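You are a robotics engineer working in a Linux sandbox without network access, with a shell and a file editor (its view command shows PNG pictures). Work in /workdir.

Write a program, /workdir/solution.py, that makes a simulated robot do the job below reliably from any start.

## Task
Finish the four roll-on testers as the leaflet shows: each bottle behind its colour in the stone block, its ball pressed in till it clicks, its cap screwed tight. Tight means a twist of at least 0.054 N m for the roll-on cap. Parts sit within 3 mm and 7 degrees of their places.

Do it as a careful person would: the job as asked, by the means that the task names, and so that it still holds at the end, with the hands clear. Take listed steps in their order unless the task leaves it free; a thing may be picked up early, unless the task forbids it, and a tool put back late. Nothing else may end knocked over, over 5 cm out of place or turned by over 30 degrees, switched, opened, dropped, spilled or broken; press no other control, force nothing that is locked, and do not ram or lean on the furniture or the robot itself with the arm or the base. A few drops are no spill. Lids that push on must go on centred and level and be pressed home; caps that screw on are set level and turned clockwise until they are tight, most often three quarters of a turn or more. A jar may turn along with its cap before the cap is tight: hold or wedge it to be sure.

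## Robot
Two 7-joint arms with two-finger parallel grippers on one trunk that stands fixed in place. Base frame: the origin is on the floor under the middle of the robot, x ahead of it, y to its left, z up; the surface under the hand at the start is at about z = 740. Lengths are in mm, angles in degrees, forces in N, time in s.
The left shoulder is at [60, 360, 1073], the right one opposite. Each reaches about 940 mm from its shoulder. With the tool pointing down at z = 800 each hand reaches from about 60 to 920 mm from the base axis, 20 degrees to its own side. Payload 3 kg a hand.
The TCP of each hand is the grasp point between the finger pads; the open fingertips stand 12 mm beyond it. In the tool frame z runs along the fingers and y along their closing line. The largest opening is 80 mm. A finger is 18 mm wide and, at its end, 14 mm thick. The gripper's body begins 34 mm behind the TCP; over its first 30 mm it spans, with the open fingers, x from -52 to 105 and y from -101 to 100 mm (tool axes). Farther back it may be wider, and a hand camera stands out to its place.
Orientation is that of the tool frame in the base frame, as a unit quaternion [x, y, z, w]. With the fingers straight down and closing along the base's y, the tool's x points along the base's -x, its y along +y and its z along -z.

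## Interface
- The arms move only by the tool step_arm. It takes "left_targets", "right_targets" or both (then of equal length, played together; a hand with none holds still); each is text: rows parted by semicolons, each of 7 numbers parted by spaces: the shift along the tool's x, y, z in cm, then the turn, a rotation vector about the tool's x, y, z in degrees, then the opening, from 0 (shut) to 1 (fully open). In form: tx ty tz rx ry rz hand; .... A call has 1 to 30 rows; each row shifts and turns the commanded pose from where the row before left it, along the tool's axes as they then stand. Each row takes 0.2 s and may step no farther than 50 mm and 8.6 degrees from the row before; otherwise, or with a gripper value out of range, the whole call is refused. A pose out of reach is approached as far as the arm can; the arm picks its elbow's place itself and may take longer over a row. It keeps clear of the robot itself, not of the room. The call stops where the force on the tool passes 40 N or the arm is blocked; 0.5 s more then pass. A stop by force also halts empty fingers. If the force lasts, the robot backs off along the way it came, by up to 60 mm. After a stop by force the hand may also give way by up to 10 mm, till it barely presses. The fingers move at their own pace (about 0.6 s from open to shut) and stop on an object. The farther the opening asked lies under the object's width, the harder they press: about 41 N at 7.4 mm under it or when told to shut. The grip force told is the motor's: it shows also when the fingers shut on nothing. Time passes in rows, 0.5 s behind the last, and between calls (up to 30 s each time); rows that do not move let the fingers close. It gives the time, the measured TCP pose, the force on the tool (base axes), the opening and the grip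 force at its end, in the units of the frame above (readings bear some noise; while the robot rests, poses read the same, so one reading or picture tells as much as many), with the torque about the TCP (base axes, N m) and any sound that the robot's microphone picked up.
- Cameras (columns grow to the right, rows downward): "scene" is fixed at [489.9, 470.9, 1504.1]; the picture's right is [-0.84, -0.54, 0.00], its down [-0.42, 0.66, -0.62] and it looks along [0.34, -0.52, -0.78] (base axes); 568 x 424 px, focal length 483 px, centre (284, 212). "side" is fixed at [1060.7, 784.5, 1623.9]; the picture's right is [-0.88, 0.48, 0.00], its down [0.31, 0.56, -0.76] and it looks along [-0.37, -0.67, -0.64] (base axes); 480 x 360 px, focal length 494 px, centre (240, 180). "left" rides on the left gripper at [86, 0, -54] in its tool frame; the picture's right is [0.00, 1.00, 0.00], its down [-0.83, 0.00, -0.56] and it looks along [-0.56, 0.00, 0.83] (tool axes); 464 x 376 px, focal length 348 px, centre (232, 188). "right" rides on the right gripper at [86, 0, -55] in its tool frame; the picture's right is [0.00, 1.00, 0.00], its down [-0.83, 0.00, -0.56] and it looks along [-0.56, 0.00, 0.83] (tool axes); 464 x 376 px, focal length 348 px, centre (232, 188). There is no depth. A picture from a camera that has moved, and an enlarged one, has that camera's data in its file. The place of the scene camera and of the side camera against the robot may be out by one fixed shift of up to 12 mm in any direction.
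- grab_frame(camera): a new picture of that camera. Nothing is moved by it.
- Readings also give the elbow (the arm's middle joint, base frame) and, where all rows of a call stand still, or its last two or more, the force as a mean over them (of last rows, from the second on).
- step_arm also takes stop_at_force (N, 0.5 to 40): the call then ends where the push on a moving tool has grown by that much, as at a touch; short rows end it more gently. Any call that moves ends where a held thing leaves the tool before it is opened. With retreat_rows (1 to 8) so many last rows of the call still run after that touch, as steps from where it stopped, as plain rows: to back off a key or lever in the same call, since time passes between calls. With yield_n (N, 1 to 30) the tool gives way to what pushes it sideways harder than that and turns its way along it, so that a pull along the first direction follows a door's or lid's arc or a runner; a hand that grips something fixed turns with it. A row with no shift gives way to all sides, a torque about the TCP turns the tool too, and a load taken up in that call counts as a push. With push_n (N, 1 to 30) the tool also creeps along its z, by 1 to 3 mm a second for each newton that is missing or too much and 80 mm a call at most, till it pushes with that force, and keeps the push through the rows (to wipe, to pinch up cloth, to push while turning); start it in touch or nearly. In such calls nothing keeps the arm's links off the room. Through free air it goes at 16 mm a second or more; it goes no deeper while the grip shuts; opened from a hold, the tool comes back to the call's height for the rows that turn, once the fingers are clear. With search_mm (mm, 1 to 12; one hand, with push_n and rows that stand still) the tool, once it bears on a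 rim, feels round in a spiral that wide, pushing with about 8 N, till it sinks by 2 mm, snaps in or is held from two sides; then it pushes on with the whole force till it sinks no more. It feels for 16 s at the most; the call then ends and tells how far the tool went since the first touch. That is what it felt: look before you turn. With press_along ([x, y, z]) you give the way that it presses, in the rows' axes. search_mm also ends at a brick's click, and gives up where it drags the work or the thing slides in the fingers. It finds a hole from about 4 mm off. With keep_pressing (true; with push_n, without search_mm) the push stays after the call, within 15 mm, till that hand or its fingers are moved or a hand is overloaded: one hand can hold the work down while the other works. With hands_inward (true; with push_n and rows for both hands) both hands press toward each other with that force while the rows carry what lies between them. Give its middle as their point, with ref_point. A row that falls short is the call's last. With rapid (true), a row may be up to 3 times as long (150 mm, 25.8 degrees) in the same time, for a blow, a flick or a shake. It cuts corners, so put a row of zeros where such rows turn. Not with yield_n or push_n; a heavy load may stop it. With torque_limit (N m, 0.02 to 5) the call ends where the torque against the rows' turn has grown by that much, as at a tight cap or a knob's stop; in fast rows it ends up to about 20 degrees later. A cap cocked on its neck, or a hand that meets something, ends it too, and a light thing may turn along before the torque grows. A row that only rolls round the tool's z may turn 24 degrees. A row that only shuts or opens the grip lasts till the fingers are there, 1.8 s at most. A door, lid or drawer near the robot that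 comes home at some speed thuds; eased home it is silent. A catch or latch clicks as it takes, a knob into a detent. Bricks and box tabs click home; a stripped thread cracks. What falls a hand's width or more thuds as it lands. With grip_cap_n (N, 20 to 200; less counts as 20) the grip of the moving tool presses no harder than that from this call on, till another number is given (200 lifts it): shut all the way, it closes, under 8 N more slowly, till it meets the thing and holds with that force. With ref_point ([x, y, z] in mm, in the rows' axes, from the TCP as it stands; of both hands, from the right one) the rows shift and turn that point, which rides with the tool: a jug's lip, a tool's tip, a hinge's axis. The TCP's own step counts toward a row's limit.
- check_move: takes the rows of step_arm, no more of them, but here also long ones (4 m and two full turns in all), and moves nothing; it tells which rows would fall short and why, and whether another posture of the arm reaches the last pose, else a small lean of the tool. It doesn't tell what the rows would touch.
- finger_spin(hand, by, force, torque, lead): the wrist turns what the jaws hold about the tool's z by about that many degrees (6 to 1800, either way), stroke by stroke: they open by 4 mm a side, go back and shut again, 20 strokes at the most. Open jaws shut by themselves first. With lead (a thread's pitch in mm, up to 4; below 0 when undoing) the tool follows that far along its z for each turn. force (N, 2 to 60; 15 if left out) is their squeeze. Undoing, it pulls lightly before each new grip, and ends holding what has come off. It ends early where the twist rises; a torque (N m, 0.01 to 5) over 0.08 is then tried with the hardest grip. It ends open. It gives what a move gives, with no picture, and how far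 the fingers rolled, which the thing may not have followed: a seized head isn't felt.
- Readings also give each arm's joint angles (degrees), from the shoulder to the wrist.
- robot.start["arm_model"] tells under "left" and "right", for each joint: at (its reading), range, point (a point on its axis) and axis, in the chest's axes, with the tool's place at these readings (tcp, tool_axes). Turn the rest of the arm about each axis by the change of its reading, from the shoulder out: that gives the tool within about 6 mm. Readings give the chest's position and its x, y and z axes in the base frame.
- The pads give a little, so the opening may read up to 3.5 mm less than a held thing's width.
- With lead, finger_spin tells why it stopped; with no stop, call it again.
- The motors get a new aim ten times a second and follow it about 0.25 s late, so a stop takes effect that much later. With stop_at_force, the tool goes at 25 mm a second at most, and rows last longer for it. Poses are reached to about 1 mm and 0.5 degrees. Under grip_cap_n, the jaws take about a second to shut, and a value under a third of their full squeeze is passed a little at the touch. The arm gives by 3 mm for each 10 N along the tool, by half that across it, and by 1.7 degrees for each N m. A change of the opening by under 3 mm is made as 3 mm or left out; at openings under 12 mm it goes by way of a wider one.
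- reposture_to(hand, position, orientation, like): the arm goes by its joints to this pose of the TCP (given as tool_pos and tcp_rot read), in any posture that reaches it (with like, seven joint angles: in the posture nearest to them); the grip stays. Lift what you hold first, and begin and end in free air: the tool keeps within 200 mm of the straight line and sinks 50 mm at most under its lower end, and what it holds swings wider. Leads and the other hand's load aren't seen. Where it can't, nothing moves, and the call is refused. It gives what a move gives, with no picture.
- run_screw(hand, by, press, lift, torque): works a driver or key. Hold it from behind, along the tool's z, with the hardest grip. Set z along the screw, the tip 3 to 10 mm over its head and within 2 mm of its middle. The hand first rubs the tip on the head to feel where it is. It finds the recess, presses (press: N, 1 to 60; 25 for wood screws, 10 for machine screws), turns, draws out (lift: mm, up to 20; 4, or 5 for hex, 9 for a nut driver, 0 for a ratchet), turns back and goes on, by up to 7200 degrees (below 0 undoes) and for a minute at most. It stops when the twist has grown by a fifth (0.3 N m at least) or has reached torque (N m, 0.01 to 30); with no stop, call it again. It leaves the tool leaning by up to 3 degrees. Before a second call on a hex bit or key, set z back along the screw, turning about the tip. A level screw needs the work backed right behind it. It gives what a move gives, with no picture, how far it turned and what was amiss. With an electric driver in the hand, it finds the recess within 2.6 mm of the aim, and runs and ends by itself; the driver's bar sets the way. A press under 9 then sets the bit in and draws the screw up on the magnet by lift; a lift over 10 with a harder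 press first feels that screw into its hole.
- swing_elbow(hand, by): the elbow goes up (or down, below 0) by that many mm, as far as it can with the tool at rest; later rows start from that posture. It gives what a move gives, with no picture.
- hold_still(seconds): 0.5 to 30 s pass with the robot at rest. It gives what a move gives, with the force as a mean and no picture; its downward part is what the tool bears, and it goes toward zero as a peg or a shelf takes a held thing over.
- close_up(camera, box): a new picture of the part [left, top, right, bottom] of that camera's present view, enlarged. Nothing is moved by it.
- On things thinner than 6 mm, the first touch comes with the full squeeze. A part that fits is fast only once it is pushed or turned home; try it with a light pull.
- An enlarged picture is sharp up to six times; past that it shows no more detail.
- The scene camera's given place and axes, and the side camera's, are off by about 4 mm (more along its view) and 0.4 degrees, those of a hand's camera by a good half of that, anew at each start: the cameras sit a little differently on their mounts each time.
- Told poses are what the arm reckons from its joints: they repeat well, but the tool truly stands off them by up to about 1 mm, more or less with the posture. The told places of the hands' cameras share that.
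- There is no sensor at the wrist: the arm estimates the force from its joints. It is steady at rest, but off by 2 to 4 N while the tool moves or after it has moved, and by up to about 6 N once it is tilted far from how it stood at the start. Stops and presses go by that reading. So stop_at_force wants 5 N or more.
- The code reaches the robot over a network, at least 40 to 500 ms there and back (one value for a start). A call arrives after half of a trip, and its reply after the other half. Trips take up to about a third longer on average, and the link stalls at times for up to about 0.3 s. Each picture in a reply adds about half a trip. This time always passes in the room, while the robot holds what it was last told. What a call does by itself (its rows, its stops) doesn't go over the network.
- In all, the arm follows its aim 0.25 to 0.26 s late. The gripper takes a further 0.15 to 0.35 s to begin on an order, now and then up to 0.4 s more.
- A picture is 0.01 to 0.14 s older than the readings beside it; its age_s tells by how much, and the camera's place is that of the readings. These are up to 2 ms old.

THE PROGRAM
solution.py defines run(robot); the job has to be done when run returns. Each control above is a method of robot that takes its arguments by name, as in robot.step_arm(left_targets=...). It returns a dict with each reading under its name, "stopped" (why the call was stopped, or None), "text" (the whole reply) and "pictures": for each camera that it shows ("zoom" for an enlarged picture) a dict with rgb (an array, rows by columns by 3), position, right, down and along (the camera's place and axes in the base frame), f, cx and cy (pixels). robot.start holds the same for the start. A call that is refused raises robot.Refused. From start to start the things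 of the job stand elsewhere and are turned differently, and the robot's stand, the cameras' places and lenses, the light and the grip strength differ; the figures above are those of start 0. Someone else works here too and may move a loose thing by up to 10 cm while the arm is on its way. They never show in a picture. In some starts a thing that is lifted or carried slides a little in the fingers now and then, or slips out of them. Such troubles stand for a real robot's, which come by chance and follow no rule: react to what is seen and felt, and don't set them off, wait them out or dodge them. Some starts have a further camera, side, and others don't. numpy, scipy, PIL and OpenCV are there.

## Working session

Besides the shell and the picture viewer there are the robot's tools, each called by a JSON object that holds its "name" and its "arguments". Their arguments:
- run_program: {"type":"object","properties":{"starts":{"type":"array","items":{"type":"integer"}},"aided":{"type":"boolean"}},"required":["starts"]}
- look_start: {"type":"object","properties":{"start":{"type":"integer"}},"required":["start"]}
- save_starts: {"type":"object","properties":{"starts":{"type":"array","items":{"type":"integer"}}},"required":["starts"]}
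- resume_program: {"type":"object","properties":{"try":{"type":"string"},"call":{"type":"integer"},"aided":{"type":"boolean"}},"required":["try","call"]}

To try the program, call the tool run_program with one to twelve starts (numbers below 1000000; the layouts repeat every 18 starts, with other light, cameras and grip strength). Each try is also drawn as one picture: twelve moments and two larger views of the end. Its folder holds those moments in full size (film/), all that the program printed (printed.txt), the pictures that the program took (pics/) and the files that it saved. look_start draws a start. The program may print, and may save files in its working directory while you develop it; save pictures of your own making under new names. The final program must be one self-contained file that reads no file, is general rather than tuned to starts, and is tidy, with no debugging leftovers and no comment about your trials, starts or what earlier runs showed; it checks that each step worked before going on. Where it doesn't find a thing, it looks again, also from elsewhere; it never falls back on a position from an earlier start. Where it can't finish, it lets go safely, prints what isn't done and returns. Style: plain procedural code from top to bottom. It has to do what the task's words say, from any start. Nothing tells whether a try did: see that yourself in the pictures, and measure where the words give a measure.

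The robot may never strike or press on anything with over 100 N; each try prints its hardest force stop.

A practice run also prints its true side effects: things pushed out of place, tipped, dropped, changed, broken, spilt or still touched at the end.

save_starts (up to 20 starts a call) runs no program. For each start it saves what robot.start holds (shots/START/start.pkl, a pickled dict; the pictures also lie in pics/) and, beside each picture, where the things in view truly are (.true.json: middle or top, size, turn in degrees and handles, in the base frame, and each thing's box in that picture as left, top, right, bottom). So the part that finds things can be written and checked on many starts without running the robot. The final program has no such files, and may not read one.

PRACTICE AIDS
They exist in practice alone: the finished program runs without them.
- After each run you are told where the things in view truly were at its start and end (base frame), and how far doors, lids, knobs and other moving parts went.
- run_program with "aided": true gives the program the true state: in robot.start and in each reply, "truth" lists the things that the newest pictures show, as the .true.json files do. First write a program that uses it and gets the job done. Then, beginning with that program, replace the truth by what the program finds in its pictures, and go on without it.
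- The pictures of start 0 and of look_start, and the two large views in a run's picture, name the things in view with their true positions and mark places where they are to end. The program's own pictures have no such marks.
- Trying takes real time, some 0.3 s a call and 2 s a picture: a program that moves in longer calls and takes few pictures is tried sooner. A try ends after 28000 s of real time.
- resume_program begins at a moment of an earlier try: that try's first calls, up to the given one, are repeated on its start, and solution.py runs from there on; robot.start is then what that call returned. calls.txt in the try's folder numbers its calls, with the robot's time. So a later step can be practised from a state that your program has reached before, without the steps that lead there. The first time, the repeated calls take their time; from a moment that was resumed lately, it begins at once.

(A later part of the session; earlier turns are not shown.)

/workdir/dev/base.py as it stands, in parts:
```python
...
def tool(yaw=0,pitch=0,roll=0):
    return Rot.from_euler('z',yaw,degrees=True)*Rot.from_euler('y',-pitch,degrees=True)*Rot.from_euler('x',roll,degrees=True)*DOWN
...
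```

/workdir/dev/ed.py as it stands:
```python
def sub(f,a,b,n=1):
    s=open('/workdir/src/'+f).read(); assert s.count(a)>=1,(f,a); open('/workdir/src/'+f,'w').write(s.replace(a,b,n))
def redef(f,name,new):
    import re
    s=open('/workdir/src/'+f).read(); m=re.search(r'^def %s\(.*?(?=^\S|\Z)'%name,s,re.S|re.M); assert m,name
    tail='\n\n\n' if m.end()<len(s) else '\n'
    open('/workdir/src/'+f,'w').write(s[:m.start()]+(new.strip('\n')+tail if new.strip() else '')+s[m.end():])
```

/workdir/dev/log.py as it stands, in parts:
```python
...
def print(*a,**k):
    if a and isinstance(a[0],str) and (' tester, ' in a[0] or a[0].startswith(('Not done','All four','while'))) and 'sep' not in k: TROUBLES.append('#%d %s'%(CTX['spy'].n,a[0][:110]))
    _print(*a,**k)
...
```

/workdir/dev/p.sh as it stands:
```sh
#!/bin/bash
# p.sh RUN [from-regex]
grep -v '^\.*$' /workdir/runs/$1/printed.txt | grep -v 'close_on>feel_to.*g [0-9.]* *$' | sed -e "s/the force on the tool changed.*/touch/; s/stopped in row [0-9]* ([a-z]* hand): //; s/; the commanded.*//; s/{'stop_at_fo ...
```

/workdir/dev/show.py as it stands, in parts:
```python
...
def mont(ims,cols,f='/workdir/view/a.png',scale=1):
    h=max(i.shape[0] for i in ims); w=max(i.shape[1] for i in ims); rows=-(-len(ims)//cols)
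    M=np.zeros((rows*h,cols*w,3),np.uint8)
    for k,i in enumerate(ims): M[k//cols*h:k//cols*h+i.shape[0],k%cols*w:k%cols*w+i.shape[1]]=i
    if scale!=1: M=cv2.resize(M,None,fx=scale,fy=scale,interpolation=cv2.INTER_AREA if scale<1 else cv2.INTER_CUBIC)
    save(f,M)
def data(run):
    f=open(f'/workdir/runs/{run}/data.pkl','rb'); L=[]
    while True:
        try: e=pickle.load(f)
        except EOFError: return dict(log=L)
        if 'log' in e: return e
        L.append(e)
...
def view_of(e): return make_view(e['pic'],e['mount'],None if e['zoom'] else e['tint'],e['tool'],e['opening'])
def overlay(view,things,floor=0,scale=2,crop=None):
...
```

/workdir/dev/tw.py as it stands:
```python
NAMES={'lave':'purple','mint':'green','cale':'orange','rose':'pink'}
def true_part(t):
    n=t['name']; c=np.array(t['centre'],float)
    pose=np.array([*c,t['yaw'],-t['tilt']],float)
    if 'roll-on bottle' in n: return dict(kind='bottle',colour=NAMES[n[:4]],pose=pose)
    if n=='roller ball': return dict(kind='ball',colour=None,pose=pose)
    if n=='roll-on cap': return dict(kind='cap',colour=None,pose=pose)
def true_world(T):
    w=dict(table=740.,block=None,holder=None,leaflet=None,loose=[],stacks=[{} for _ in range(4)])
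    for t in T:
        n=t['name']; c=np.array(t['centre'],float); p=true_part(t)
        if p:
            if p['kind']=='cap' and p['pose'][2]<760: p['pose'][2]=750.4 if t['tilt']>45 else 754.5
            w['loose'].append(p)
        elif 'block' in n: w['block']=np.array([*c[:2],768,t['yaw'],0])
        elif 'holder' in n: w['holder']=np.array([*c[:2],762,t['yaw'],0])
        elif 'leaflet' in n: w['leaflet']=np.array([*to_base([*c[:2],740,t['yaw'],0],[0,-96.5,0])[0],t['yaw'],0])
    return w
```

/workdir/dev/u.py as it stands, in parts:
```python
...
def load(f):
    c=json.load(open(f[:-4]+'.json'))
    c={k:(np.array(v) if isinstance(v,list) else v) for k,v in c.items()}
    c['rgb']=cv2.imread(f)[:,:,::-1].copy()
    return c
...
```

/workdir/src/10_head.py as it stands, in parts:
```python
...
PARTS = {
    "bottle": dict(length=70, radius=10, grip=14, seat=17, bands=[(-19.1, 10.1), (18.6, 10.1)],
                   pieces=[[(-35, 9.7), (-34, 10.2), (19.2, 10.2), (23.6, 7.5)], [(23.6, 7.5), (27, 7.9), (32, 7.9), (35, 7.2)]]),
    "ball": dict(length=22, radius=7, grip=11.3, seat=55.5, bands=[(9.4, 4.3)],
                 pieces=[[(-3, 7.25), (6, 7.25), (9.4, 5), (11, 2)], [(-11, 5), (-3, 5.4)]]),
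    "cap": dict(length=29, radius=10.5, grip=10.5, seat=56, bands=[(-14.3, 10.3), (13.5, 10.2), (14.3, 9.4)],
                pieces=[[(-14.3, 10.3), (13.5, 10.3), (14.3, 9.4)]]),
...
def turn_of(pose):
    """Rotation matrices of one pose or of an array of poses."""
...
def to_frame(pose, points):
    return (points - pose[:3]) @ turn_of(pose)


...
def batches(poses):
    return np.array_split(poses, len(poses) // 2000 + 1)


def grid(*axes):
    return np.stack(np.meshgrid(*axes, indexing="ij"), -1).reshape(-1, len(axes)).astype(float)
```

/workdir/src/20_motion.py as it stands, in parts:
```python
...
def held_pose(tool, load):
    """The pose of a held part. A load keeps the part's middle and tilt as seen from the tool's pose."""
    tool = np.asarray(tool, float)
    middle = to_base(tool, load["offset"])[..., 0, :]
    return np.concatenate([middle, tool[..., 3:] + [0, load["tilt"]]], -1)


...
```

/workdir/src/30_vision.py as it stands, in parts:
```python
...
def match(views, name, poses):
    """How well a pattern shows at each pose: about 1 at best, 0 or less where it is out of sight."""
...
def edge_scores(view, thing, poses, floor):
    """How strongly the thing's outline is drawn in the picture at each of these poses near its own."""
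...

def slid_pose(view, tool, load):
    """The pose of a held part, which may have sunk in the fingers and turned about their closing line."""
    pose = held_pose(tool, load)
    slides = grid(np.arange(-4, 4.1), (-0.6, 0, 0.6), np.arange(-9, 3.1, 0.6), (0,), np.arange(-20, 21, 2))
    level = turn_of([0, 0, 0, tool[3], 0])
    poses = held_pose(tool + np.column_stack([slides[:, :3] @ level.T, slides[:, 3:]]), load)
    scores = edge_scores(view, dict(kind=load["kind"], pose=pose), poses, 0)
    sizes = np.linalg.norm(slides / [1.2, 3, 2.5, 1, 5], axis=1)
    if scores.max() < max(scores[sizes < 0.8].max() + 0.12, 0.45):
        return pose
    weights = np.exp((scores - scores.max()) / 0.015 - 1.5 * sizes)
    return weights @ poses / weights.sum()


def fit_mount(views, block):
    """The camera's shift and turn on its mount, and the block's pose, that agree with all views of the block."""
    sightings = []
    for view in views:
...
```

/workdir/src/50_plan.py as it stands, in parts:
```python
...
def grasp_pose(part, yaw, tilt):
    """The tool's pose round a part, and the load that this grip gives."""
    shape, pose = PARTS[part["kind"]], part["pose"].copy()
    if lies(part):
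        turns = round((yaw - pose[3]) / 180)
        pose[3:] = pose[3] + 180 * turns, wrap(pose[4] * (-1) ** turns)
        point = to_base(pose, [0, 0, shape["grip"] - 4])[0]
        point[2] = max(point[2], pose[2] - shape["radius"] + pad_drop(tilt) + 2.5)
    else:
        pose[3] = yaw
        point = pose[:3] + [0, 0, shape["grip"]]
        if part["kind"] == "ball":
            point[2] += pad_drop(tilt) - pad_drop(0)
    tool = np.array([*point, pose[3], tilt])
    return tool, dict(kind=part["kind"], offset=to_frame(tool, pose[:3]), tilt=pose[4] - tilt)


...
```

```bash
cd /workdir && dev/p.sh 037_start16 . 200 | head -150
```

```text
 #13 reposture right j3 -6 -> [-4.9, -35.0, 5.9, 149.0, 3.7, 65.7, -46.5] 
 #18 reposture right j3 23 -> [18.7, 18.2, -0.1, 85.9, 7.2, 96.7, 18.1] 
 #26 reposture right j3 -17 -> [-5.5, -34.7, 6.3, 148.8, 4.3, 65.9, -47.2] 
 #31 reposture right j3 20 -> [28.7, 35.0, 5.6, 92.3, -3.9, 52.8, 72.2] 
 #42 reposture right j3 35 -> [29.6, 35.0, 4.6, 92.4, -3.1, 52.8, -77.9] 
mount right [-1.8 1.3 0.1 -0.1 -0.1 -0.1] table 739.9
 #49 reposture right j3 21 -> [28.2, 34.9, 6.2, 92.8, -4.3, 52.3, -157.9] 
 #53 reposture left j3 -14 -> [-5.5, -34.8, 6.4, 148.7, 3.9, 66.1, -47.0] 
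 #64 reposture left j3 30 -> [28.7, 51.7, 2.7, 60.7, -1.9, 85.6, 0.9] 
mount left [-4.9 -0.3 1.7 -0.1 -0.3 -0.2] table 740.2
#72 SURVEY table 740.0 block [ 636.2 21.2 768. -122.8 0. ] holder [ 704.7 -202.7 762. -78. 0. ] leaflet [777.5 -64.2 740. -86.3 0. ] missing 0 [{}, {}, {}, {}] 
 ball[ 694 -136 765 0 0] ball[ 703 -180 765 0 0] ball[ 712 -224 765 0 0] ball[ 722 -268 765 0 0] purple[731 178 775 0 0] green[740 229 775 0 0] orange[533 174 775 0 0] pink[672 235 775 0 0] cap[ 583 -
#73 plan purple left cost 4 [730.6 177.7 789. -60. 0. ] [681.9 73.8 799. -60. 0. ] 
 #75 reposture left j3 33 -> [22.2, 31.6, 9.3, 98.7, -6.2, 50.4, -156.6] 
 locate purple [730.3 177.2 775. -0. 0. ] moved [-0.3 -0.5 -0. -0. ] q 0.78 err [-0.7 0.2 0. ] tilt 0
 #83 reposture left j3 -16 -> [10.5, 38.5, 5.6, 91.4, -4.5, 50.8, -42.2] 
 held: true-believed in tool frame [ 0.8 -0.4 -14.9] tilt 0 believed 0
 block True [ 635.6 20.9 767.7 -122.7 -0. ]
 release [681.3 73.6 798.7 -60. -0. ]
 #88 101s put_in>feel_to l sf6 [681.6, 73.6, 814.2] F [0.8, 0.1, 0.5] g 18.3 touch
 #89 118s put_in>press l {'push_n': 9, 'search_mm': 3} [683.5, 73.3, 813.5] F [-6.2, 1.1, 7.3] g 18.3 
 held: true-believed in tool frame [ -0.1 -1.3 -14.5] tilt 2 believed 0
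 block True [ 635.7 20.6 767.7 -122.8 -0. ]
 release [681.5 73.2 798.7 -60. -0. ]
 #94 124s put_in>feel_to l sf6 [681.9, 73.3, 813.3] F [1.9, -1.5, 1.5] g 18.3 touch
 #95 141s put_in>press l {'push_n': 9, 'search_mm': 5} [680.6, 70.9, 813.2] F [6.1, 5.5, 7.3] g 18.5 
 held: true-believed in tool frame [ -0.8 -0.5 -13.2] tilt 4 believed 0
 block True [ 632.4 19.2 767.8 -121.7 -0. ]
 release [677.1 72.7 798.8 -60. -0. ]
 #102 149s put_in>feel_to l sf6 [677.2, 72.6, 813.1] F [1.2, -0.2, 1.3] g 18.5 touch
 #103 156s put_in>press l {'push_n': 9, 'search_mm': 7} [672.9, 73.1, 813.0] F [1.8, 0.0, 0.6] g 18.5 it sank and bears again, or is held from two sides
purple tester, bottle: the bottle does not go into its place
 held: true-believed in tool frame [ 0.5 -0.1 -13.6] tilt 1 believed 0
 SLID [-3. -0. -8.8] 3.2119923463068507 err [-3.5 0.1 4.8] tilt 1
 #109 163s lay_aside>set_down>feel_to l sf5 [560.4, 330.0, 803.2] F [0.6, -0.6, -0.3] g 18.5 touch
 #115 reposture left j3 -6 -> [-5.9, 7.0, 9.3, 133.8, -1.3, 42.5, 4.3] 
 #126 reposture right j3 -8 -> [-5.2, -34.8, 6.1, 148.8, 3.9, 65.8, -47.2] 
 #131 reposture right j3 23 -> [18.6, 18.1, -0.1, 86.2, 7.1, 96.4, 18.1] 
#136 SURVEY table 740.0 block [ 631.4 19.1 768. -121. 0. ] holder [ 704.8 -203.2 762. -78.4 0. ] leaflet [777.8 -62.5 740. -86.4 0. ] missing 0 [{}, {}, {}, {}] 
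 ball[ 693 -137 765 0 0] ball[ 703 -180 765 0 0] ball[ 713 -224 765 0 0] ball[ 722 -268 765 0 0] purple[556 330 775 0 0] green[740 229 775 0 0] orange[533 174 775 0 0] pink[672 235 775 0 0] cap[ 583 -
#137 plan purple left cost 0 [555.7 330.4 789. -15. 0. ] [675.4 73.1 799. -15. 0. ] 
 locate purple [555.9 329.9 775.1 -0. -0. ] moved [ 0.2 -0.5 0. -0. ] q 0.76 err [-0.1 -0.1 0.1] tilt 0
 held: true-believed in tool frame [ 0.2 -0.3 -0.3] tilt 1 believed -0
 block True [ 631.1 19.1 767.8 -120.9 -0. ]
 release [675.1 73.2 798.8 -15. 0. ]
 #149 209s put_in>feel_to l sf6 [675.6, 72.8, 798.8] F [0.6, 0.1, 0.5] g 19.1 touch
 #150 211s press l p12 [675.7, 72.7, 798.6] F [-4.3, 2.5, 11.8] g 19.1 
 block True [ 630.7 19. 767.7 -121. -0. ]
 locate purple in block [675.5 73.3 784.7 0. 0. ] moved [ 0.7 0.3 -0. 0. ] q 0.87 err [-0.5 0.3 -0.3] tilt 0
 sits_home bottle 0 True
#156 plan green left cost 3 [739.9 228.8 789. 0. 0. ] [651.2 33.5 798.7 45. 0. ] 
 locate green [739.4 228.6 775. 0. -0. ] moved [-0.5 -0.1 -0. 0. ] q 0.77 err [0.4 0.6 0. ] tilt 0
 held: true-believed in tool frame [-0.4 -0.4 0.7] tilt 0 believed -0
 block True [ 630.9 19. 768.2 -120.9 -0. ]
 release [651.3 33.5 799.2 45. 0. ]
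 #169 236s put_in>feel_to l sf6 [651.5, 33.0, 798.4] F [1.4, 0.0, 1.0] g 18.9 touch
 #170 238s press l p12 [651.9, 32.9, 798.3] F [-3.3, 3.0, 12.6] g 18.9 
 block True [ 630.9 19.1 768.3 -120.9 -0. ]
 locate green in block [651. 33.5 785.3 -0. -0. ] moved [-0.3 -0.2 -0. -0. ] q 0.71 err [-0. 0.5 0.3] tilt 0
 sits_home bottle 1 True
#176 plan orange left cost 3 [532.7 174.2 789. 15. 0. ] [627.6 -5.8 799.3 45. 0. ] 
 #178 reposture left j3 -6 -> [25.5, 35.1, 4.0, 97.3, -3.3, 48.0, 75.8] 
 locate orange [533. 173.6 775.1 0. -0. ] moved [ 0.3 -0.5 0. 0. ] q 0.80 err [0. 0.6 0.1] tilt 0
 held: true-believed in tool frame [ 2.2 -0.8 -15.6] tilt 1 believed 0
 block True [ 630.9 18.8 768.3 -121.1 -0. ]
 release [627.6 -6. 799.3 45. 0. ]
 #190 264s put_in>move l [629.5, -8.1, 830.6] F [-0.6, 0.1, 5.2] g 18.5 the force on the tool passed its limit at 44 N (the readings are from after the 
orange tester, bottle: the left arm was stopped: the force on the tool passed its limit at 44 N (the readings are from after the stop)
 held: true-believed in tool frame [ 3. 0.5 -13.2] tilt 4 believed 0
 SLID [-0.7 0.6 -8.5] 5.895348865772148 err [-3.6 1.1 4.7] tilt 4
 #195 270s lay_aside>set_down>feel_to l sf5 [483.0, 229.1, 803.3] F [0.1, -0.1, 0.6] g 18.5 touch
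 #210 reposture right j3 -16 -> [-5.5, -34.7, 6.3, 148.8, 4.1, 66.1, -46.9] 
 #215 reposture right j3 24 -> [18.6, 18.1, -0.1, 86.0, 7.3, 96.7, 18.2] 
#220 SURVEY table 740.0 block [ 631.4 18.7 768. -121.1 0. ] holder [ 705.2 -202.7 762. -78.4 0. ] leaflet [777.9 -62.3 740. -86.4 0. ] missing 0 [{'bottle': 0}, {'bottle': 0}, {}, {}] 
 ball[ 694 -136 765 0 0] ball[ 703 -180 765 0 0] ball[ 713 -224 765 0 0] ball[ 722 -268 765 0 0] orange[482 231 775 0 0] pink[672 235 775 0 0] cap[ 583 -122 751 79 -90] cap[ 614 -212 751 39 -90] cap[ 
#221 plan orange left cost 4 [481.7 231.4 789. -90. 0. ] [628.1 -6.1 799. -90. 0. ] 
 #223 reposture left j3 -6 -> [-4.8, -35.0, 5.8, 149.0, 3.7, 65.7, -46.5] 
 locate orange [480.9 230.9 775.1 -0. 0. ] moved [-0.8 -0.5 0. -0. ] q 0.81 err [-0.1 -0.1 0.1] tilt 0
 held: true-believed in tool frame [ 0.5 -0.1 -0.2] tilt 0 believed -0
 block True [ 630.6 18.7 767.7 -121. -0. ]
 release [627.3 -6.2 798.7 -90. -0. ]
 #233 316s put_in>feel_to l sf6 [627.8, -5.8, 798.8] F [0.8, -0.3, 0.8] g 19.1 touch
 #234 317s press l p12 [627.9, -5.9, 798.6] F [-1.4, 2.7, 12.3] g 19.1 
 block True [ 630.6 19. 767.9 -120.9 -0. ]
 locate orange in block [626.8 -6.8 784.9 0. 0. ] moved [-0.6 -0.9 0. 0. ] q 0.83 err [-0.2 0.2 -0.1] tilt 0
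 sits_home bottle 2 True
#240 plan pink left cost 3 [672. 235.3 789. 0. 0. ] [603.7 -45.4 798.9 45. 0. ] 
 locate pink [671.7 235. 775.1 -0. -0. ] moved [-0.4 -0.3 0. -0. ] q 0.76 err [0.7 0. 0.1] tilt 0
 #247 336s travel>straighten>move l [671.3, 236.2, 919.8] F [-0.4, 0.5, -0.8] g 0.0 the held thing left the tool
pink tester, bottle: the left arm was stopped: the held thing left the tool
 #251 reposture left j3 -7 -> [2.7, 20.6, 9.4, 109.7, -4.3, 49.7, 14.2] 
 #262 reposture right j3 -16 -> [-5.3, -35.3, 6.2, 149.3, 4.2, 65.4, -46.8] 
 #267 reposture right j3 23 -> [18.9, 18.4, -0.3, 85.9, 7.1, 96.8, 18.2] 
#272 SURVEY table 740.0 block [ 631.3 18.8 768. -121.1 0. ] holder [ 704.8 -202.9 762. -78.3 0. ] leaflet [777.6 -62.5 740. -86.4 0. ] missing 0 [{'bottle': 0}, {'bottle': 0}, {'bottle': 0}, {}] 
 ball[ 693 -137 765 0 0] ball[ 703 -180 765 0 0] ball[ 713 -224 765 0 0] ball[ 721 -268 765 0 0] pink[671 244 775 0 0] cap[ 583 -121 751 81 -90] cap[ 613 -212 751 39 -90] cap[ 515 -226 755 0 0] cap[52
#273 plan pink left cost 3 [671.1 243.6 789. 30. 0. ] [604.1 -45.4 799. 45. 0. ] 
 #275 reposture left j3 -6 -> [-5.2, -34.8, 6.0, 148.9, 3.9, 66.0, -46.7] 
 locate pink [671.1 243.5 775.1 0. -0. ] moved [ 0.1 -0.1 0. 0. ] q 0.74 err [0.1 0.5 0.1] tilt 0
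 held: true-believed in tool frame [-0.3 -0.3 -0.6] tilt 1 believed 0
 block True [ 631. 18.8 768.4 -121.3 -0. ]
 release [603.7 -45.3 799.4 45. 0. ]
 #287 385s put_in>feel_to l sf6 [603.6, -45.6, 799.8] F [0.8, -0.5, 0.1] g 18.9 touch
 #288 387s press l p12 [604.0, -45.6, 799.6] F [-1.4, 0.1, 10.3] g 18.9 
 block True [ 631.1 19.2 768.2 -120.8 -0. ]
 locate pink in block [603.9 -44.6 785.2 0. -0. ] moved [-0.4 0.7 0. 0. ] q 0.67 err [-0.1 0.4 0.2] tilt 0
 sits_home bottle 3 True
#295 plan ball right cost 25 [ 693.4 -136.6 776.3 135. 0. ] [675.1 73.3 835. 90. 0. ] 
 #297 reposture right j3 -16 -> [-5.3, -34.8, 6.2, 148.8, 4.0, 65.7, -47.2] 
 locate ball [ 693.1 -136.4 765. 0. 0. ] moved [-0.3 0.3 -0. 0. ] q 0.94 err [1.1 0.6 0. ] tilt 0
 held: true-believed in tool frame [ 0.1 -0.4 0.7] tilt 0 believed 0
 block True [ 631.3 19.1 767.9 -120.9 -0. ]
 locate purple in block [675.6 73.5 784.8 -0. -0. ] moved [ 0.2 0.4 -0. -0. ] q 0.79 err [-0.4 0.5 -0.2] tilt 0
 release [675.6 73.5 835. 90. -0. ]
 #309 419s put_in>feel_to r sf6 [675.9, 73.1, 835.2] F [4.1, 1.2, 2.8] g 13.0 touch
 #310 420s press r p28 [677.3, 74.9, 833.9] F [-2.0, -1.5, 26.6] g 13.2 snap
 block True [ 631.7 19.1 768. -120.9 -0. ]
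 locate purple in block [674.9 72.9 785. 0. -0. ] moved [-0.8 -0.2 -0. 0. ] q 0.78 err [-0.1 0.9 -0. ] tilt 0
 sits_home ball 0 True
#316 plan ball right cost 25 [ 703. -180.2 776.3 -45. 0. ] [652.1 33.7 834.8 30. 0. ] 
 locate ball [ 702.3 -179.9 765. 0. 0. ] moved [-0.8 0.3 -0. 0. ] q 0.95 err [0.3 1.1 0. ] tilt 0
 #324 reposture right j3 -18 -> [9.5, 34.0, 7.0, 99.4, -5.2, 47.1, 63.5] 
 held: true-believed in tool frame [-0.2 0. -0.5] tilt 1 believed -0
 block True [ 631.5 19.2 768. -120.9 -0. ]
 locate green in block [651.4 33.3 785. 0. -0. ] moved [-0.5 -0.5 -0. 0. ] q 0.81 err [0.4 0.3 0. ] tilt 0
 release [651.4 33.3 834.8 30. -0. ]
 #328 448s put_in>feel_to r sf6 [652.2, 33.6, 836.2] F [2.6, 2.5, 1.3] g 13.0 touch
 #329 449s press r p28 [654.3, 36.0, 834.4] F [-0.9, 0.6, 27.8] g 13.0 snap
 block True [ 631.6 19.2 768.1 -120.9 -0. ]
 locate green in block [651.4 33.3 785.1 -0. -0. ] moved [-0.7 -0.4 -0. -0. ] q 0.77 err [0.4 0.3 0.1] tilt 0
 sits_home ball 1 True
#335 plan ball right cost 26 [ 712.7 -223.7 776.3 -30. 0. ] [628.4 -5.7 834.9 90. 0. ] 
 #337 reposture right j3 22 -> [27.9, 38.3, 7.1, 86.6, -5.3, 55.5, 6.6] 
 locate ball [ 712. -223.4 765. 0. 0. ] moved [-0.7 0.3 -0. 0. ] q 0.93 err [-0. 0.6 0. ] tilt 0
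 #346 reposture right j3 -7 -> [7.0, 33.5, 5.5, 100.1, -4.2, 46.6, 44.2] 
 held: true-believed in tool frame [-1. -0.6 -0.1] tilt 0 believed -0
 block True [ 631.5 18.6 768.3 -121. -0. ]
 locate orange in block [627.7 -6.4 785.3 0. 0. ] moved [-0.6 -0.2 -0. 0. ] q 0.83 err [0.7 0.6 0.3] tilt 0
 release [627.7 -6.4 834.9 90. -0. ]
 #350 478s put_in>feel_to r sf6 [627.6, -6.3, 835.9] F [2.1, 0.5, 0.0] g 13.2 touch
 #351 479s press r p28 [629.9, -4.1, 834.0] F [-1.7, -2.3, 26.9] g 13.2 snap
 block True [ 631.6 18.7 768.3 -120.9 -0. ]
 locate orange in block [627.8 -6.3 785.3 -0. 0. ] moved [-0.5 -0.2 -0. -0. ] q 0.85 err [0.8 0.7 0.3] tilt 0
 sits_home ball 2 True
#357 plan ball right cost 23 [ 721.5 -268. 776.3 15. 0. ] [604.7 -45.6 835.1 30. 0. ] 
 #359 reposture right j3 30 -> [24.3, 31.0, 8.6, 98.8, -5.5, 50.7, -54.6] 
 locate ball [ 721. -267.4 765. 0. 0. ] moved [-0.5 0.5 -0. 0. ] q 0.90 err [-0. 0.6 0. ] tilt 0
 #367 reposture right j3 -9 -> [4.2, 33.9, 4.4, 99.2, -3.8, 47.4, -4.7] 
 held: true-believed in tool frame [-0.2 -0.6 0.3] tilt 0 believed -0
 block True [ 631.4 18.9 768.4 -120.9 -0. ]
 locate pink in block [604.1 -44.8 785.4 0. 0. ] moved [-0.5 0.7 -0. 0. ] q 0.86 err [0.1 0.2 0.4] tilt 0
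```

```bash
cd /workdir && cat dev/show.py dev/lib.py dev/ed.py; ls runs | tr '\n' ' '; grep -l "held:" runs/*/printed.txt | wc -l; grep -h "held:" runs/*/printed.txt | awk '{print}' | python3 -c "
import sys,re
import numpy as np
for l in sys.stdin:
    m=re.search(r'\[(.*?)\]',l); v=np.array(m.group(1).split(),float)
    if np.abs(v).max()>2.5: print(l.strip())
"
```

```text
from lib import *
def mont(ims,cols,f='/workdir/view/a.png',scale=1):
    h=max(i.shape[0] for i in ims); w=max(i.shape[1] for i in ims); rows=-(-len(ims)//cols)
    M=np.zeros((rows*h,cols*w,3),np.uint8)
    for k,i in enumerate(ims): M[k//cols*h:k//cols*h+i.shape[0],k%cols*w:k%cols*w+i.shape[1]]=i
    if scale!=1: M=cv2.resize(M,None,fx=scale,fy=scale,interpolation=cv2.INTER_AREA if scale<1 else cv2.INTER_CUBIC)
    save(f,M)
def data(run):
    f=open(f'/workdir/runs/{run}/data.pkl','rb'); L=[]
    while True:
        try: e=pickle.load(f)
        except EOFError: return dict(log=L)
        if 'log' in e: return e
        L.append(e)
if __name__=='__main__':
    d=data(sys.argv[1]); tags=sys.argv[2].split(',')
    mont([e['pic']['rgb'] for e in d['log'] if e['tag'] in tags],int(sys.argv[3]),scale=float(sys.argv[4]))
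def view_of(e): return make_view(e['pic'],e['mount'],None if e['zoom'] else e['tint'],e['tool'],e['opening'])
def overlay(view,things,floor=0,scale=2,crop=None):
    im=cv2.resize(view['rgb'].clip(0,255).astype(np.uint8),None,fx=scale,fy=scale,interpolation=cv2.INTER_CUBIC)
    im=(255*(im/255.)**0.7).astype(np.uint8)
    for k,t in enumerate(things):
        try: _,px,_=visible_outline(view,t,floor)
        except Trouble: continue
        for p in px: cv2.circle(im,tuple(int(c) for c in p*scale),1,[(0,255,0),(255,0,0),(0,200,255)][k%3],-1)
    if crop:
        c=(project(view,things[0]['pose'][:3])*scale).astype(int); h=int(crop*scale)
        im=cv2.copyMakeBorder(im,h,h,h,h,0)[max(c[1],0):max(c[1],0)+2*h,max(c[0],0):max(c[0],0)+2*h]
    return im
import sys,glob,json,pickle,time
for _f in sorted(glob.glob('/workdir/src/*.py')): exec(compile(open(_f).read(),_f,'exec'))
exec(open('/workdir/dev/tw.py').read())
np.set_printoptions(precision=2,suppress=True,linewidth=200)
def truth(s):
    th={}
    for ss in (s%18,s%18+18):
      for f in glob.glob(f'/workdir/shots/{ss}/pics/*.true.json'):
        for t in json.load(open(f))['things']:
            if not any(t['name']==k[0] and np.linalg.norm(np.subtract(t['centre'],k[1]))<5 for k in th): th[(t['name'],tuple(t['centre']))]=t
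    return list(th.values())
def fake_rig(s):
    class R: start=pickle.load(open(f'/workdir/shots/{s}/start.pkl','rb'))
    return make_rig(R)
def save(f,rgb): cv2.imwrite(f,np.ascontiguousarray(rgb[:,:,::-1]) if rgb.ndim==3 else rgb)
def sub(f,a,b,n=1):
    s=open('/workdir/src/'+f).read(); assert s.count(a)>=1,(f,a); open('/workdir/src/'+f,'w').write(s.replace(a,b,n))
def redef(f,name,new):
    import re
    s=open('/workdir/src/'+f).read(); m=re.search(r'^def %s\(.*?(?=^\S|\Z)'%name,s,re.S|re.M); assert m,name
    tail='\n\n\n' if m.end()<len(s) else '\n'
    open('/workdir/src/'+f,'w').write(s[:m.start()]+(new.strip('\n')+tail if new.strip() else '')+s[m.end():])
002_start3 003_start3 004_start3 005_start3 006_start3 007_start3 008_start3 009_start3 010_start9 011_start0 011_start14 011_start5 013_start1 013_start20 013_start4 014_start9 015_start9 016_start9 017_start14 017_start9 018_start14 019_start14 020_start0 020_start1 020_start12 020_start3 020_start6 020_start8 021_start3 022_start3 023_start3 024_start3 025_start3 026_start3 027_start3 028_start3 029_start3 030_start6 031_start0 031_start1 031_start3 031_start6 032_start3 033_start3 034_start3 035_start10 035_start11 035_start15 035_start2 035_start7 036_start11 037_start10 037_start13 037_start14 037_start15 037_start16 037_start17 037_start4 037_start5 26
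held: true-believed in tool frame [-0.7 -0.4 -5. ] tilt 5 believed 0
held: true-believed in tool frame [2.6 1.  0.9] tilt 0 believed 0
held: true-believed in tool frame [-0.2  1.  -5. ] tilt 7 believed -0
held: true-believed in tool frame [-0.7  0.1 -2.7] tilt 0 believed 0
held: true-believed in tool frame [  0.8  -0.4 -14.9] tilt 0 believed 0
held: true-believed in tool frame [ -0.1  -1.3 -14.5] tilt 2 believed 0
held: true-believed in tool frame [ -0.8  -0.5 -13.2] tilt 4 believed 0
held: true-believed in tool frame [  0.5  -0.1 -13.6] tilt 1 believed 0
held: true-believed in tool frame [  2.2  -0.8 -15.6] tilt 1 believed 0
held: true-believed in tool frame [  3.    0.5 -13.2] tilt 4 believed 0
```

```bash
cd /workdir/dev && cat > t_sl.py <<'EOF'
from show import *
d=data('037_start16')['log']
E=[e for e in d if e['load'] is not None and e['load']['kind']=='bottle']
ims=[]
for e in E:
    v=view_of(e); hp=held_pose(e['tool'],e['load'])
    t=min([t for t in e['truth'] if 'bottle' in t['name']],key=lambda t:np.linalg.norm(t['centre']-hp[:3]))
    print(e['n'],e['tag'],to_frame(e['tool'],np.array(t['centre']))-e['load']['offset'],t['tilt'],e['opening'])
    ims.append(overlay(v,[dict(kind='bottle',pose=hp),dict(kind='bottle',pose=np.array([*t['centre'],hp[3],0]))],scale=1.5))
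mont(ims[:9],3,scale=0.75)
EOF
python3 t_sl.py
```

```text
85 aim [  0.76  -0.45 -14.9 ] 0 18.3
92 aim [ -0.08  -1.25 -14.5 ] 2 18.3
98 aim [ -0.78  -0.54 -13.2 ] 4 18.5
107 set_down [  0.5  -0.1 -13.6] 1 18.5
145 aim [ 0.24 -0.26 -0.3 ] 1 19.1
165 aim [-0.41 -0.42  0.7 ] 0 18.9
187 aim [  2.25  -0.77 -15.61] 1 18.3
193 set_down [  2.98   0.51 -13.21] 4 18.5
231 aim [ 0.52 -0.1  -0.2 ] 0 19.1
283 aim [-0.31 -0.28 -0.6 ] 1 18.9
```

View /workdir/view/a.png

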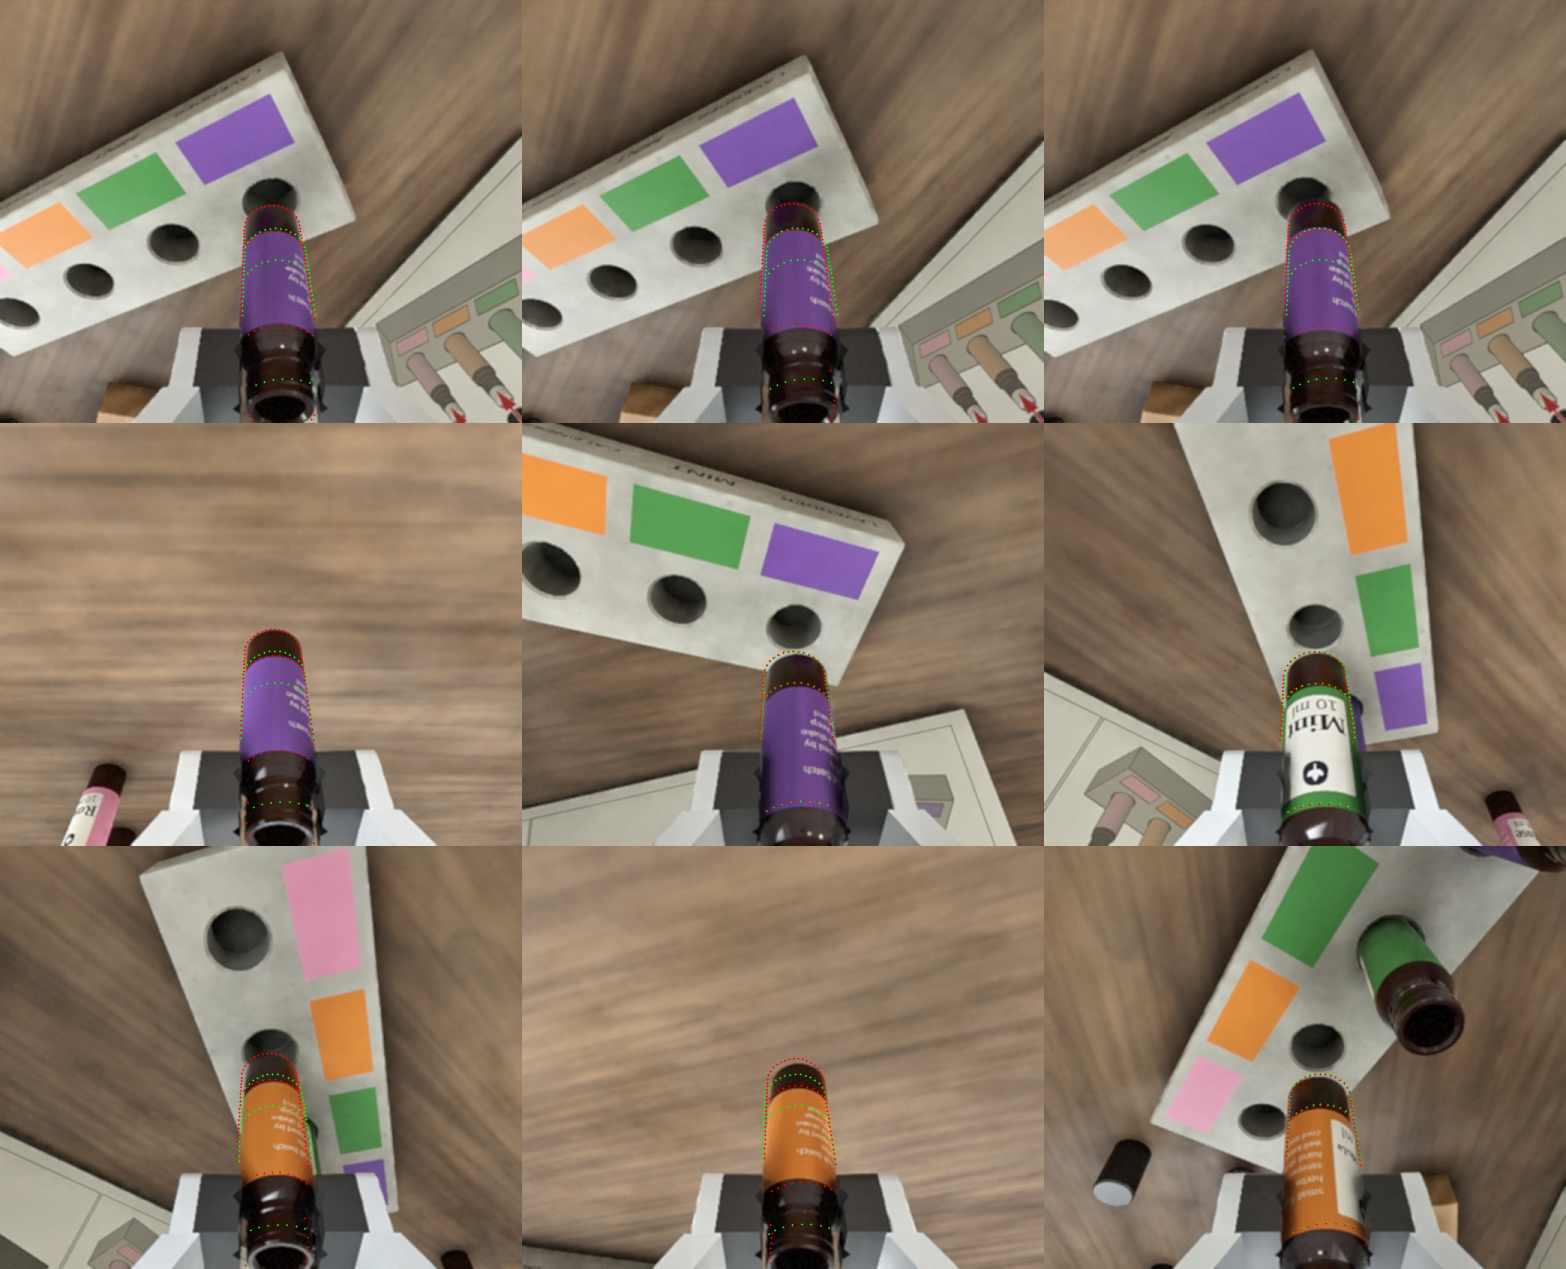

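```bash
cd /workdir/dev && cat > t_sl.py <<'EOF'
from show import *
import glob
def test(e):
    view=view_of(e); tool=e['tool']; load=e['load']; pose=held_pose(tool,load)
    sinks=np.arange(-24,3.1,0.6)
    slides = grid(np.arange(-4, 4.1), (-0.6, 0, 0.6), sinks, (0,), np.arange(-20, 21, 2))
    level = turn_of([0, 0, 0, tool[3], 0])
    poses = held_pose(tool + np.column_stack([slides[:, :3] @ level.T, slides[:, 3:]]), load)
    scores = edge_scores(view, dict(kind=load["kind"], pose=pose), poses, 0)
    sizes = np.linalg.norm(slides / [1.2, 3, 2.5, 1, 5], axis=1)
    t=min([t for t in e['truth'] if (true_part(t) or {}).get('kind')==load['kind']],key=lambda t:np.linalg.norm(t['centre']-pose[:3])) if e['truth'] else None
    print(e['n'],load['kind'],'true',t and (to_frame(tool,np.array(t['centre']))-load['offset']).round(1),t and t['tilt'],'near %.2f best %.2f'%(scores[sizes<.8].max(),scores.max()),slides[scores.argmax()], 'far %.2f'%scores[slides[:,2]<-9].max())
for r in sys.argv[1:]:
    for e in data(r)['log']:
        if e['load'] is not None and e['load']['kind']=='bottle': test(e)
EOF
python3 t_sl.py 037_start16 037_start15 037_start4 037_start5 037_start10 037_start13
```

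```text
85 bottle true [  0.8  -0.4 -14.9] 0 near 0.65 best 0.77 [  1.   -0.6 -15.    0.    0. ] far 0.77
92 bottle true [ -0.1  -1.3 -14.5] 2 near 0.59 best 0.77 [  4.   -0.6 -17.4   0.   -4. ] far 0.77
98 bottle true [ -0.8  -0.5 -13.2] 4 near 0.62 best 0.77 [  0.   -0.6 -13.2   0.   -4. ] far 0.77
107 bottle true [  0.5  -0.1 -13.6] 1 near 0.59 best 0.90 [  4.    0.6 -16.8   0.   -2. ] far 0.90
145 bottle true [ 0.2 -0.3 -0.3] 1 near 0.79 best 0.82 [ 3.   0.6 -1.2  0.  -2. ] far 0.65
165 bottle true [-0.4 -0.4  0.7] 0 near 0.91 best 0.94 [ 3.   0.6 -1.2  0.  -2. ] far 0.76
187 bottle true [  2.2  -0.8 -15.6] 1 near 0.63 best 0.82 [  4.    0.  -16.2   0.    0. ] far 0.82
193 bottle true [  3.    0.5 -13.2] 4 near 0.39 best 0.76 [-2.   0.6 -9.   0.   6. ] far 0.74
231 bottle true [ 0.5 -0.1 -0.2] 0 near 0.84 best 0.89 [ 3.  -0.6 -0.6  0.  -2. ] far 0.75
283 bottle true [-0.3 -0.3 -0.6] 1 near 0.87 best 0.91 [ 4.  -0.6 -3.   0.  -2. ] far 0.77
82 bottle true [-1.2  0.4 -1.1] 0 near 0.87 best 0.89 [-1.  -0.6 -0.6  0.   0. ] far 0.76
100 bottle true [-0.1  0.6  0.3] 1 near 0.86 best 0.89 [ 2.  -0.6 -3.6  0.   2. ] far 0.77
119 bottle true [ 0.  -0.1  0.5] 0 near 0.88 best 0.88 [ 0.  -0.6  1.2  0.   0. ] far 0.71
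138 bottle true [ 1.5  0.1 -0. ] 1 near 0.89 best 0.90 [ 1.  -0.6  0.6  0.   0. ] far 0.72
81 bottle true [0.5 1.2 0.1] 1 near 0.84 best 0.87 [ 4.   0.  -2.4  0.  -2. ] far 0.75
101 bottle true [-1.2  0.8 -0.1] 1 near 0.79 best 0.86 [ 2.   0.  -5.4  0.   2. ] far 0.71
118 bottle true [-2.   0.2 -0.1] 0 near 0.85 best 0.87 [ 3.  0. -3.  0. -2.] far 0.72
136 bottle true [-0.6  0.2 -0.4] 0 near 0.85 best 0.88 [-2.  -0.6  1.8  0.   2. ] far 0.68
88 bottle true [ 1.2  0.1 -0.8] 1 near 0.81 best 0.82 [ 4.   0.  -3.6  0.  -2. ] far 0.77
107 bottle true [-0.6  0.1  0.6] 1 near 0.91 best 0.92 [ 3.   0.  -2.4  0.  -2. ] far 0.72
124 bottle true [ 1.9 -0.1 -0.8] 0 near 0.88 best 0.89 [ 1.   0.  -0.6  0.   0. ] far 0.77
143 bottle true [ 2.  -0.4  0.4] 0 near 0.80 best 0.85 [ 4.  -0.6 -1.2  0.  -2. ] far 0.75
83 bottle true [-1.7  0.8 -0.4] 1 near 0.85 best 0.85 [ 0.   0.  -0.6  0.   0. ] far 0.71
100 bottle true [-1.2 -0.1 -0. ] 1 near 0.86 best 0.87 [-3.  -0.6  3.   0.   2. ] far 0.72
117 bottle true [-1.5  0.3  0.8] 0 near 0.84 best 0.88 [ 2.  -0.6 -4.2  0.   2. ] far 0.82
137 bottle true [-1.4  0.4  0.2] 0 near 0.85 best 0.85 [ 0.  -0.6  0.6  0.   0. ] far 0.71
87 bottle true [-2.  -0.1  0.2] 0 near 0.84 best 0.86 [ 3.   0.  -5.4  0.   2. ] far 0.76
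104 bottle true [-1.  -0.4  0. ] 0 near 0.83 best 0.86 [ 3.   0.  -1.2  0.  -2. ] far 0.75
125 bottle true [-1.6  0.1 -0.9] 1 near 0.81 best 0.82 [ 3.   0.  -1.8  0.  -2. ] far 0.73
142 bottle true [-0.8 -0.5  0.7] 1 near 0.79 best 0.81 [ 3.  -0.6 -0.6  0.  -2. ] far 0.72
```

```bash
cd /workdir/dev && python3 - <<'EOF'
from ed import *
redef('30_vision.py','slid_pose','''
def slid_pose(view, tool, load):
    """The pose of a held part, which may have sunk in the fingers and turned about their closing line."""
    pose = held_pose(tool, load)
    sinks = np.arange(-PARTS[load["kind"]]["slide"], 3.1, 0.6)
    slides = grid(np.arange(-4, 4.1), (-0.6, 0, 0.6), sinks, (0,), np.arange(-20, 21, 2))
    level = turn_of([0, 0, 0, tool[3], 0])
    poses = held_pose(tool + np.column_stack([slides[:, :3] @ level.T, slides[:, 3:]]), load)
    scores = edge_scores(view, dict(kind=load["kind"], pose=pose), poses, 0)
    if load["colour"]:
        scores += 0.5 * np.concatenate([match([view], load["colour"], some) for some in batches(poses)])
    sizes = np.linalg.norm(np.clip(slides / [1.2, 3, 2.5, 1, 5], [-9, -9, -2, -9, -9], 9), axis=1)
    if scores.max() < max(scores[sizes < 0.8].max() + 0.12, 0.45):
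        return pose
    weights = np.exp((scores - scores.max()) / 0.015 - 1.5 * sizes)
    return weights @ poses / weights.sum()
''')
sub('10_head.py','radius=10, grip=14, seat=17,','radius=10, grip=14, slide=24, seat=17,')
sub('10_head.py','radius=7, grip=11.3, seat=55.5,','radius=7, grip=11.3, slide=9, seat=55.5,')
sub('10_head.py','radius=10.5, grip=10.5, seat=56,','radius=10.5, grip=10.5, slide=12, seat=56,')
sub('50_plan.py','dict(kind=part["kind"], offset=to_frame(tool, pose[:3]), tilt=pose[4] - tilt)','dict(kind=part["kind"], colour=part.get("colour"), offset=to_frame(tool, pose[:3]), tilt=pose[4] - tilt)')
EOF
cat > t_sl.py <<'EOF'
from show import *
import glob
def test(e):
    view=view_of(e); tool=e['tool']; load=e['load']; pose=held_pose(tool,load)
    t=min([t for t in e['truth'] if (true_part(t) or {}).get('kind')==load['kind']],key=lambda t:np.linalg.norm(t['centre']-pose[:3]))
    load['colour']=true_part(t)['colour']
    t0=time.process_time(); p=slid_pose(view,tool,load)
    tr=(to_frame(tool,np.array(t['centre']))-load['offset']).round(1)
    if np.abs(p-pose).max()>0.01 or np.abs(tr).max()>2.3: print(e['n'],load['kind'],'true',tr,t['tilt'],'found',to_frame(tool,p[:3])-load['offset'],'%.1f'%(p[4]-pose[4]),'%.1fs'%(time.process_time()-t0))
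for r in sys.argv[1:]:
    print(r)
    for e in data(r)['log']:
        if e['load'] is not None and e['truth']: test(e)
EOF
python3 t_sl.py 037_start16 037_start15 037_start4 037_start5 037_start10 037_start13 037_start14 037_start17 $(cd ../runs; grep -l "held:.* -5\. " */printed.txt | cut -d/ -f1)
```

```text
037_start16
85 bottle true [  0.8  -0.4 -14.9] 0 found [  1.    -0.52 -15.44] 0.1 0.5s
92 bottle true [ -0.1  -1.3 -14.5] 2 found [  0.96  -0.6  -16.3 ] -4.8 0.5s
98 bottle true [ -0.8  -0.5 -13.2] 4 found [ -0.    -0.59 -14.55] -4.5 0.5s
107 bottle true [  0.5  -0.1 -13.6] 1 found [  0.92   0.07 -13.94] 0.4 0.5s
187 bottle true [  2.2  -0.8 -15.6] 1 found [  2.57   0.06 -14.66] 1.0 0.5s
193 bottle true [  3.    0.5 -13.2] 4 found [  1.45   0.6  -10.98] 4.6 0.5s
037_start15
037_start4
478 cap true [ 0.2 -0.3 -1.3] 1 found [-1.47  0.02 -1.09] -5.4 0.2s
037_start5
037_start10
037_start13
301 cap true [2.5 0.2 0.5] 1 found [ 0. -0. -0.] 0.0 0.2s
037_start14
037_start17
017_start9
68 bottle true [-0.9  0.1  0.6] 1 found [ 1.28  0.59 -1.63] 3.8 0.5s
256 ball true [-0.7 -0.4 -5. ] 5 found [ 0.67 -0.6  -5.91] -1.1 0.1s
031_start0
179 ball true [-0.2  1.  -5. ] 7 found [ 1.32  0.59 -5.67] -1.4 0.1s
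```

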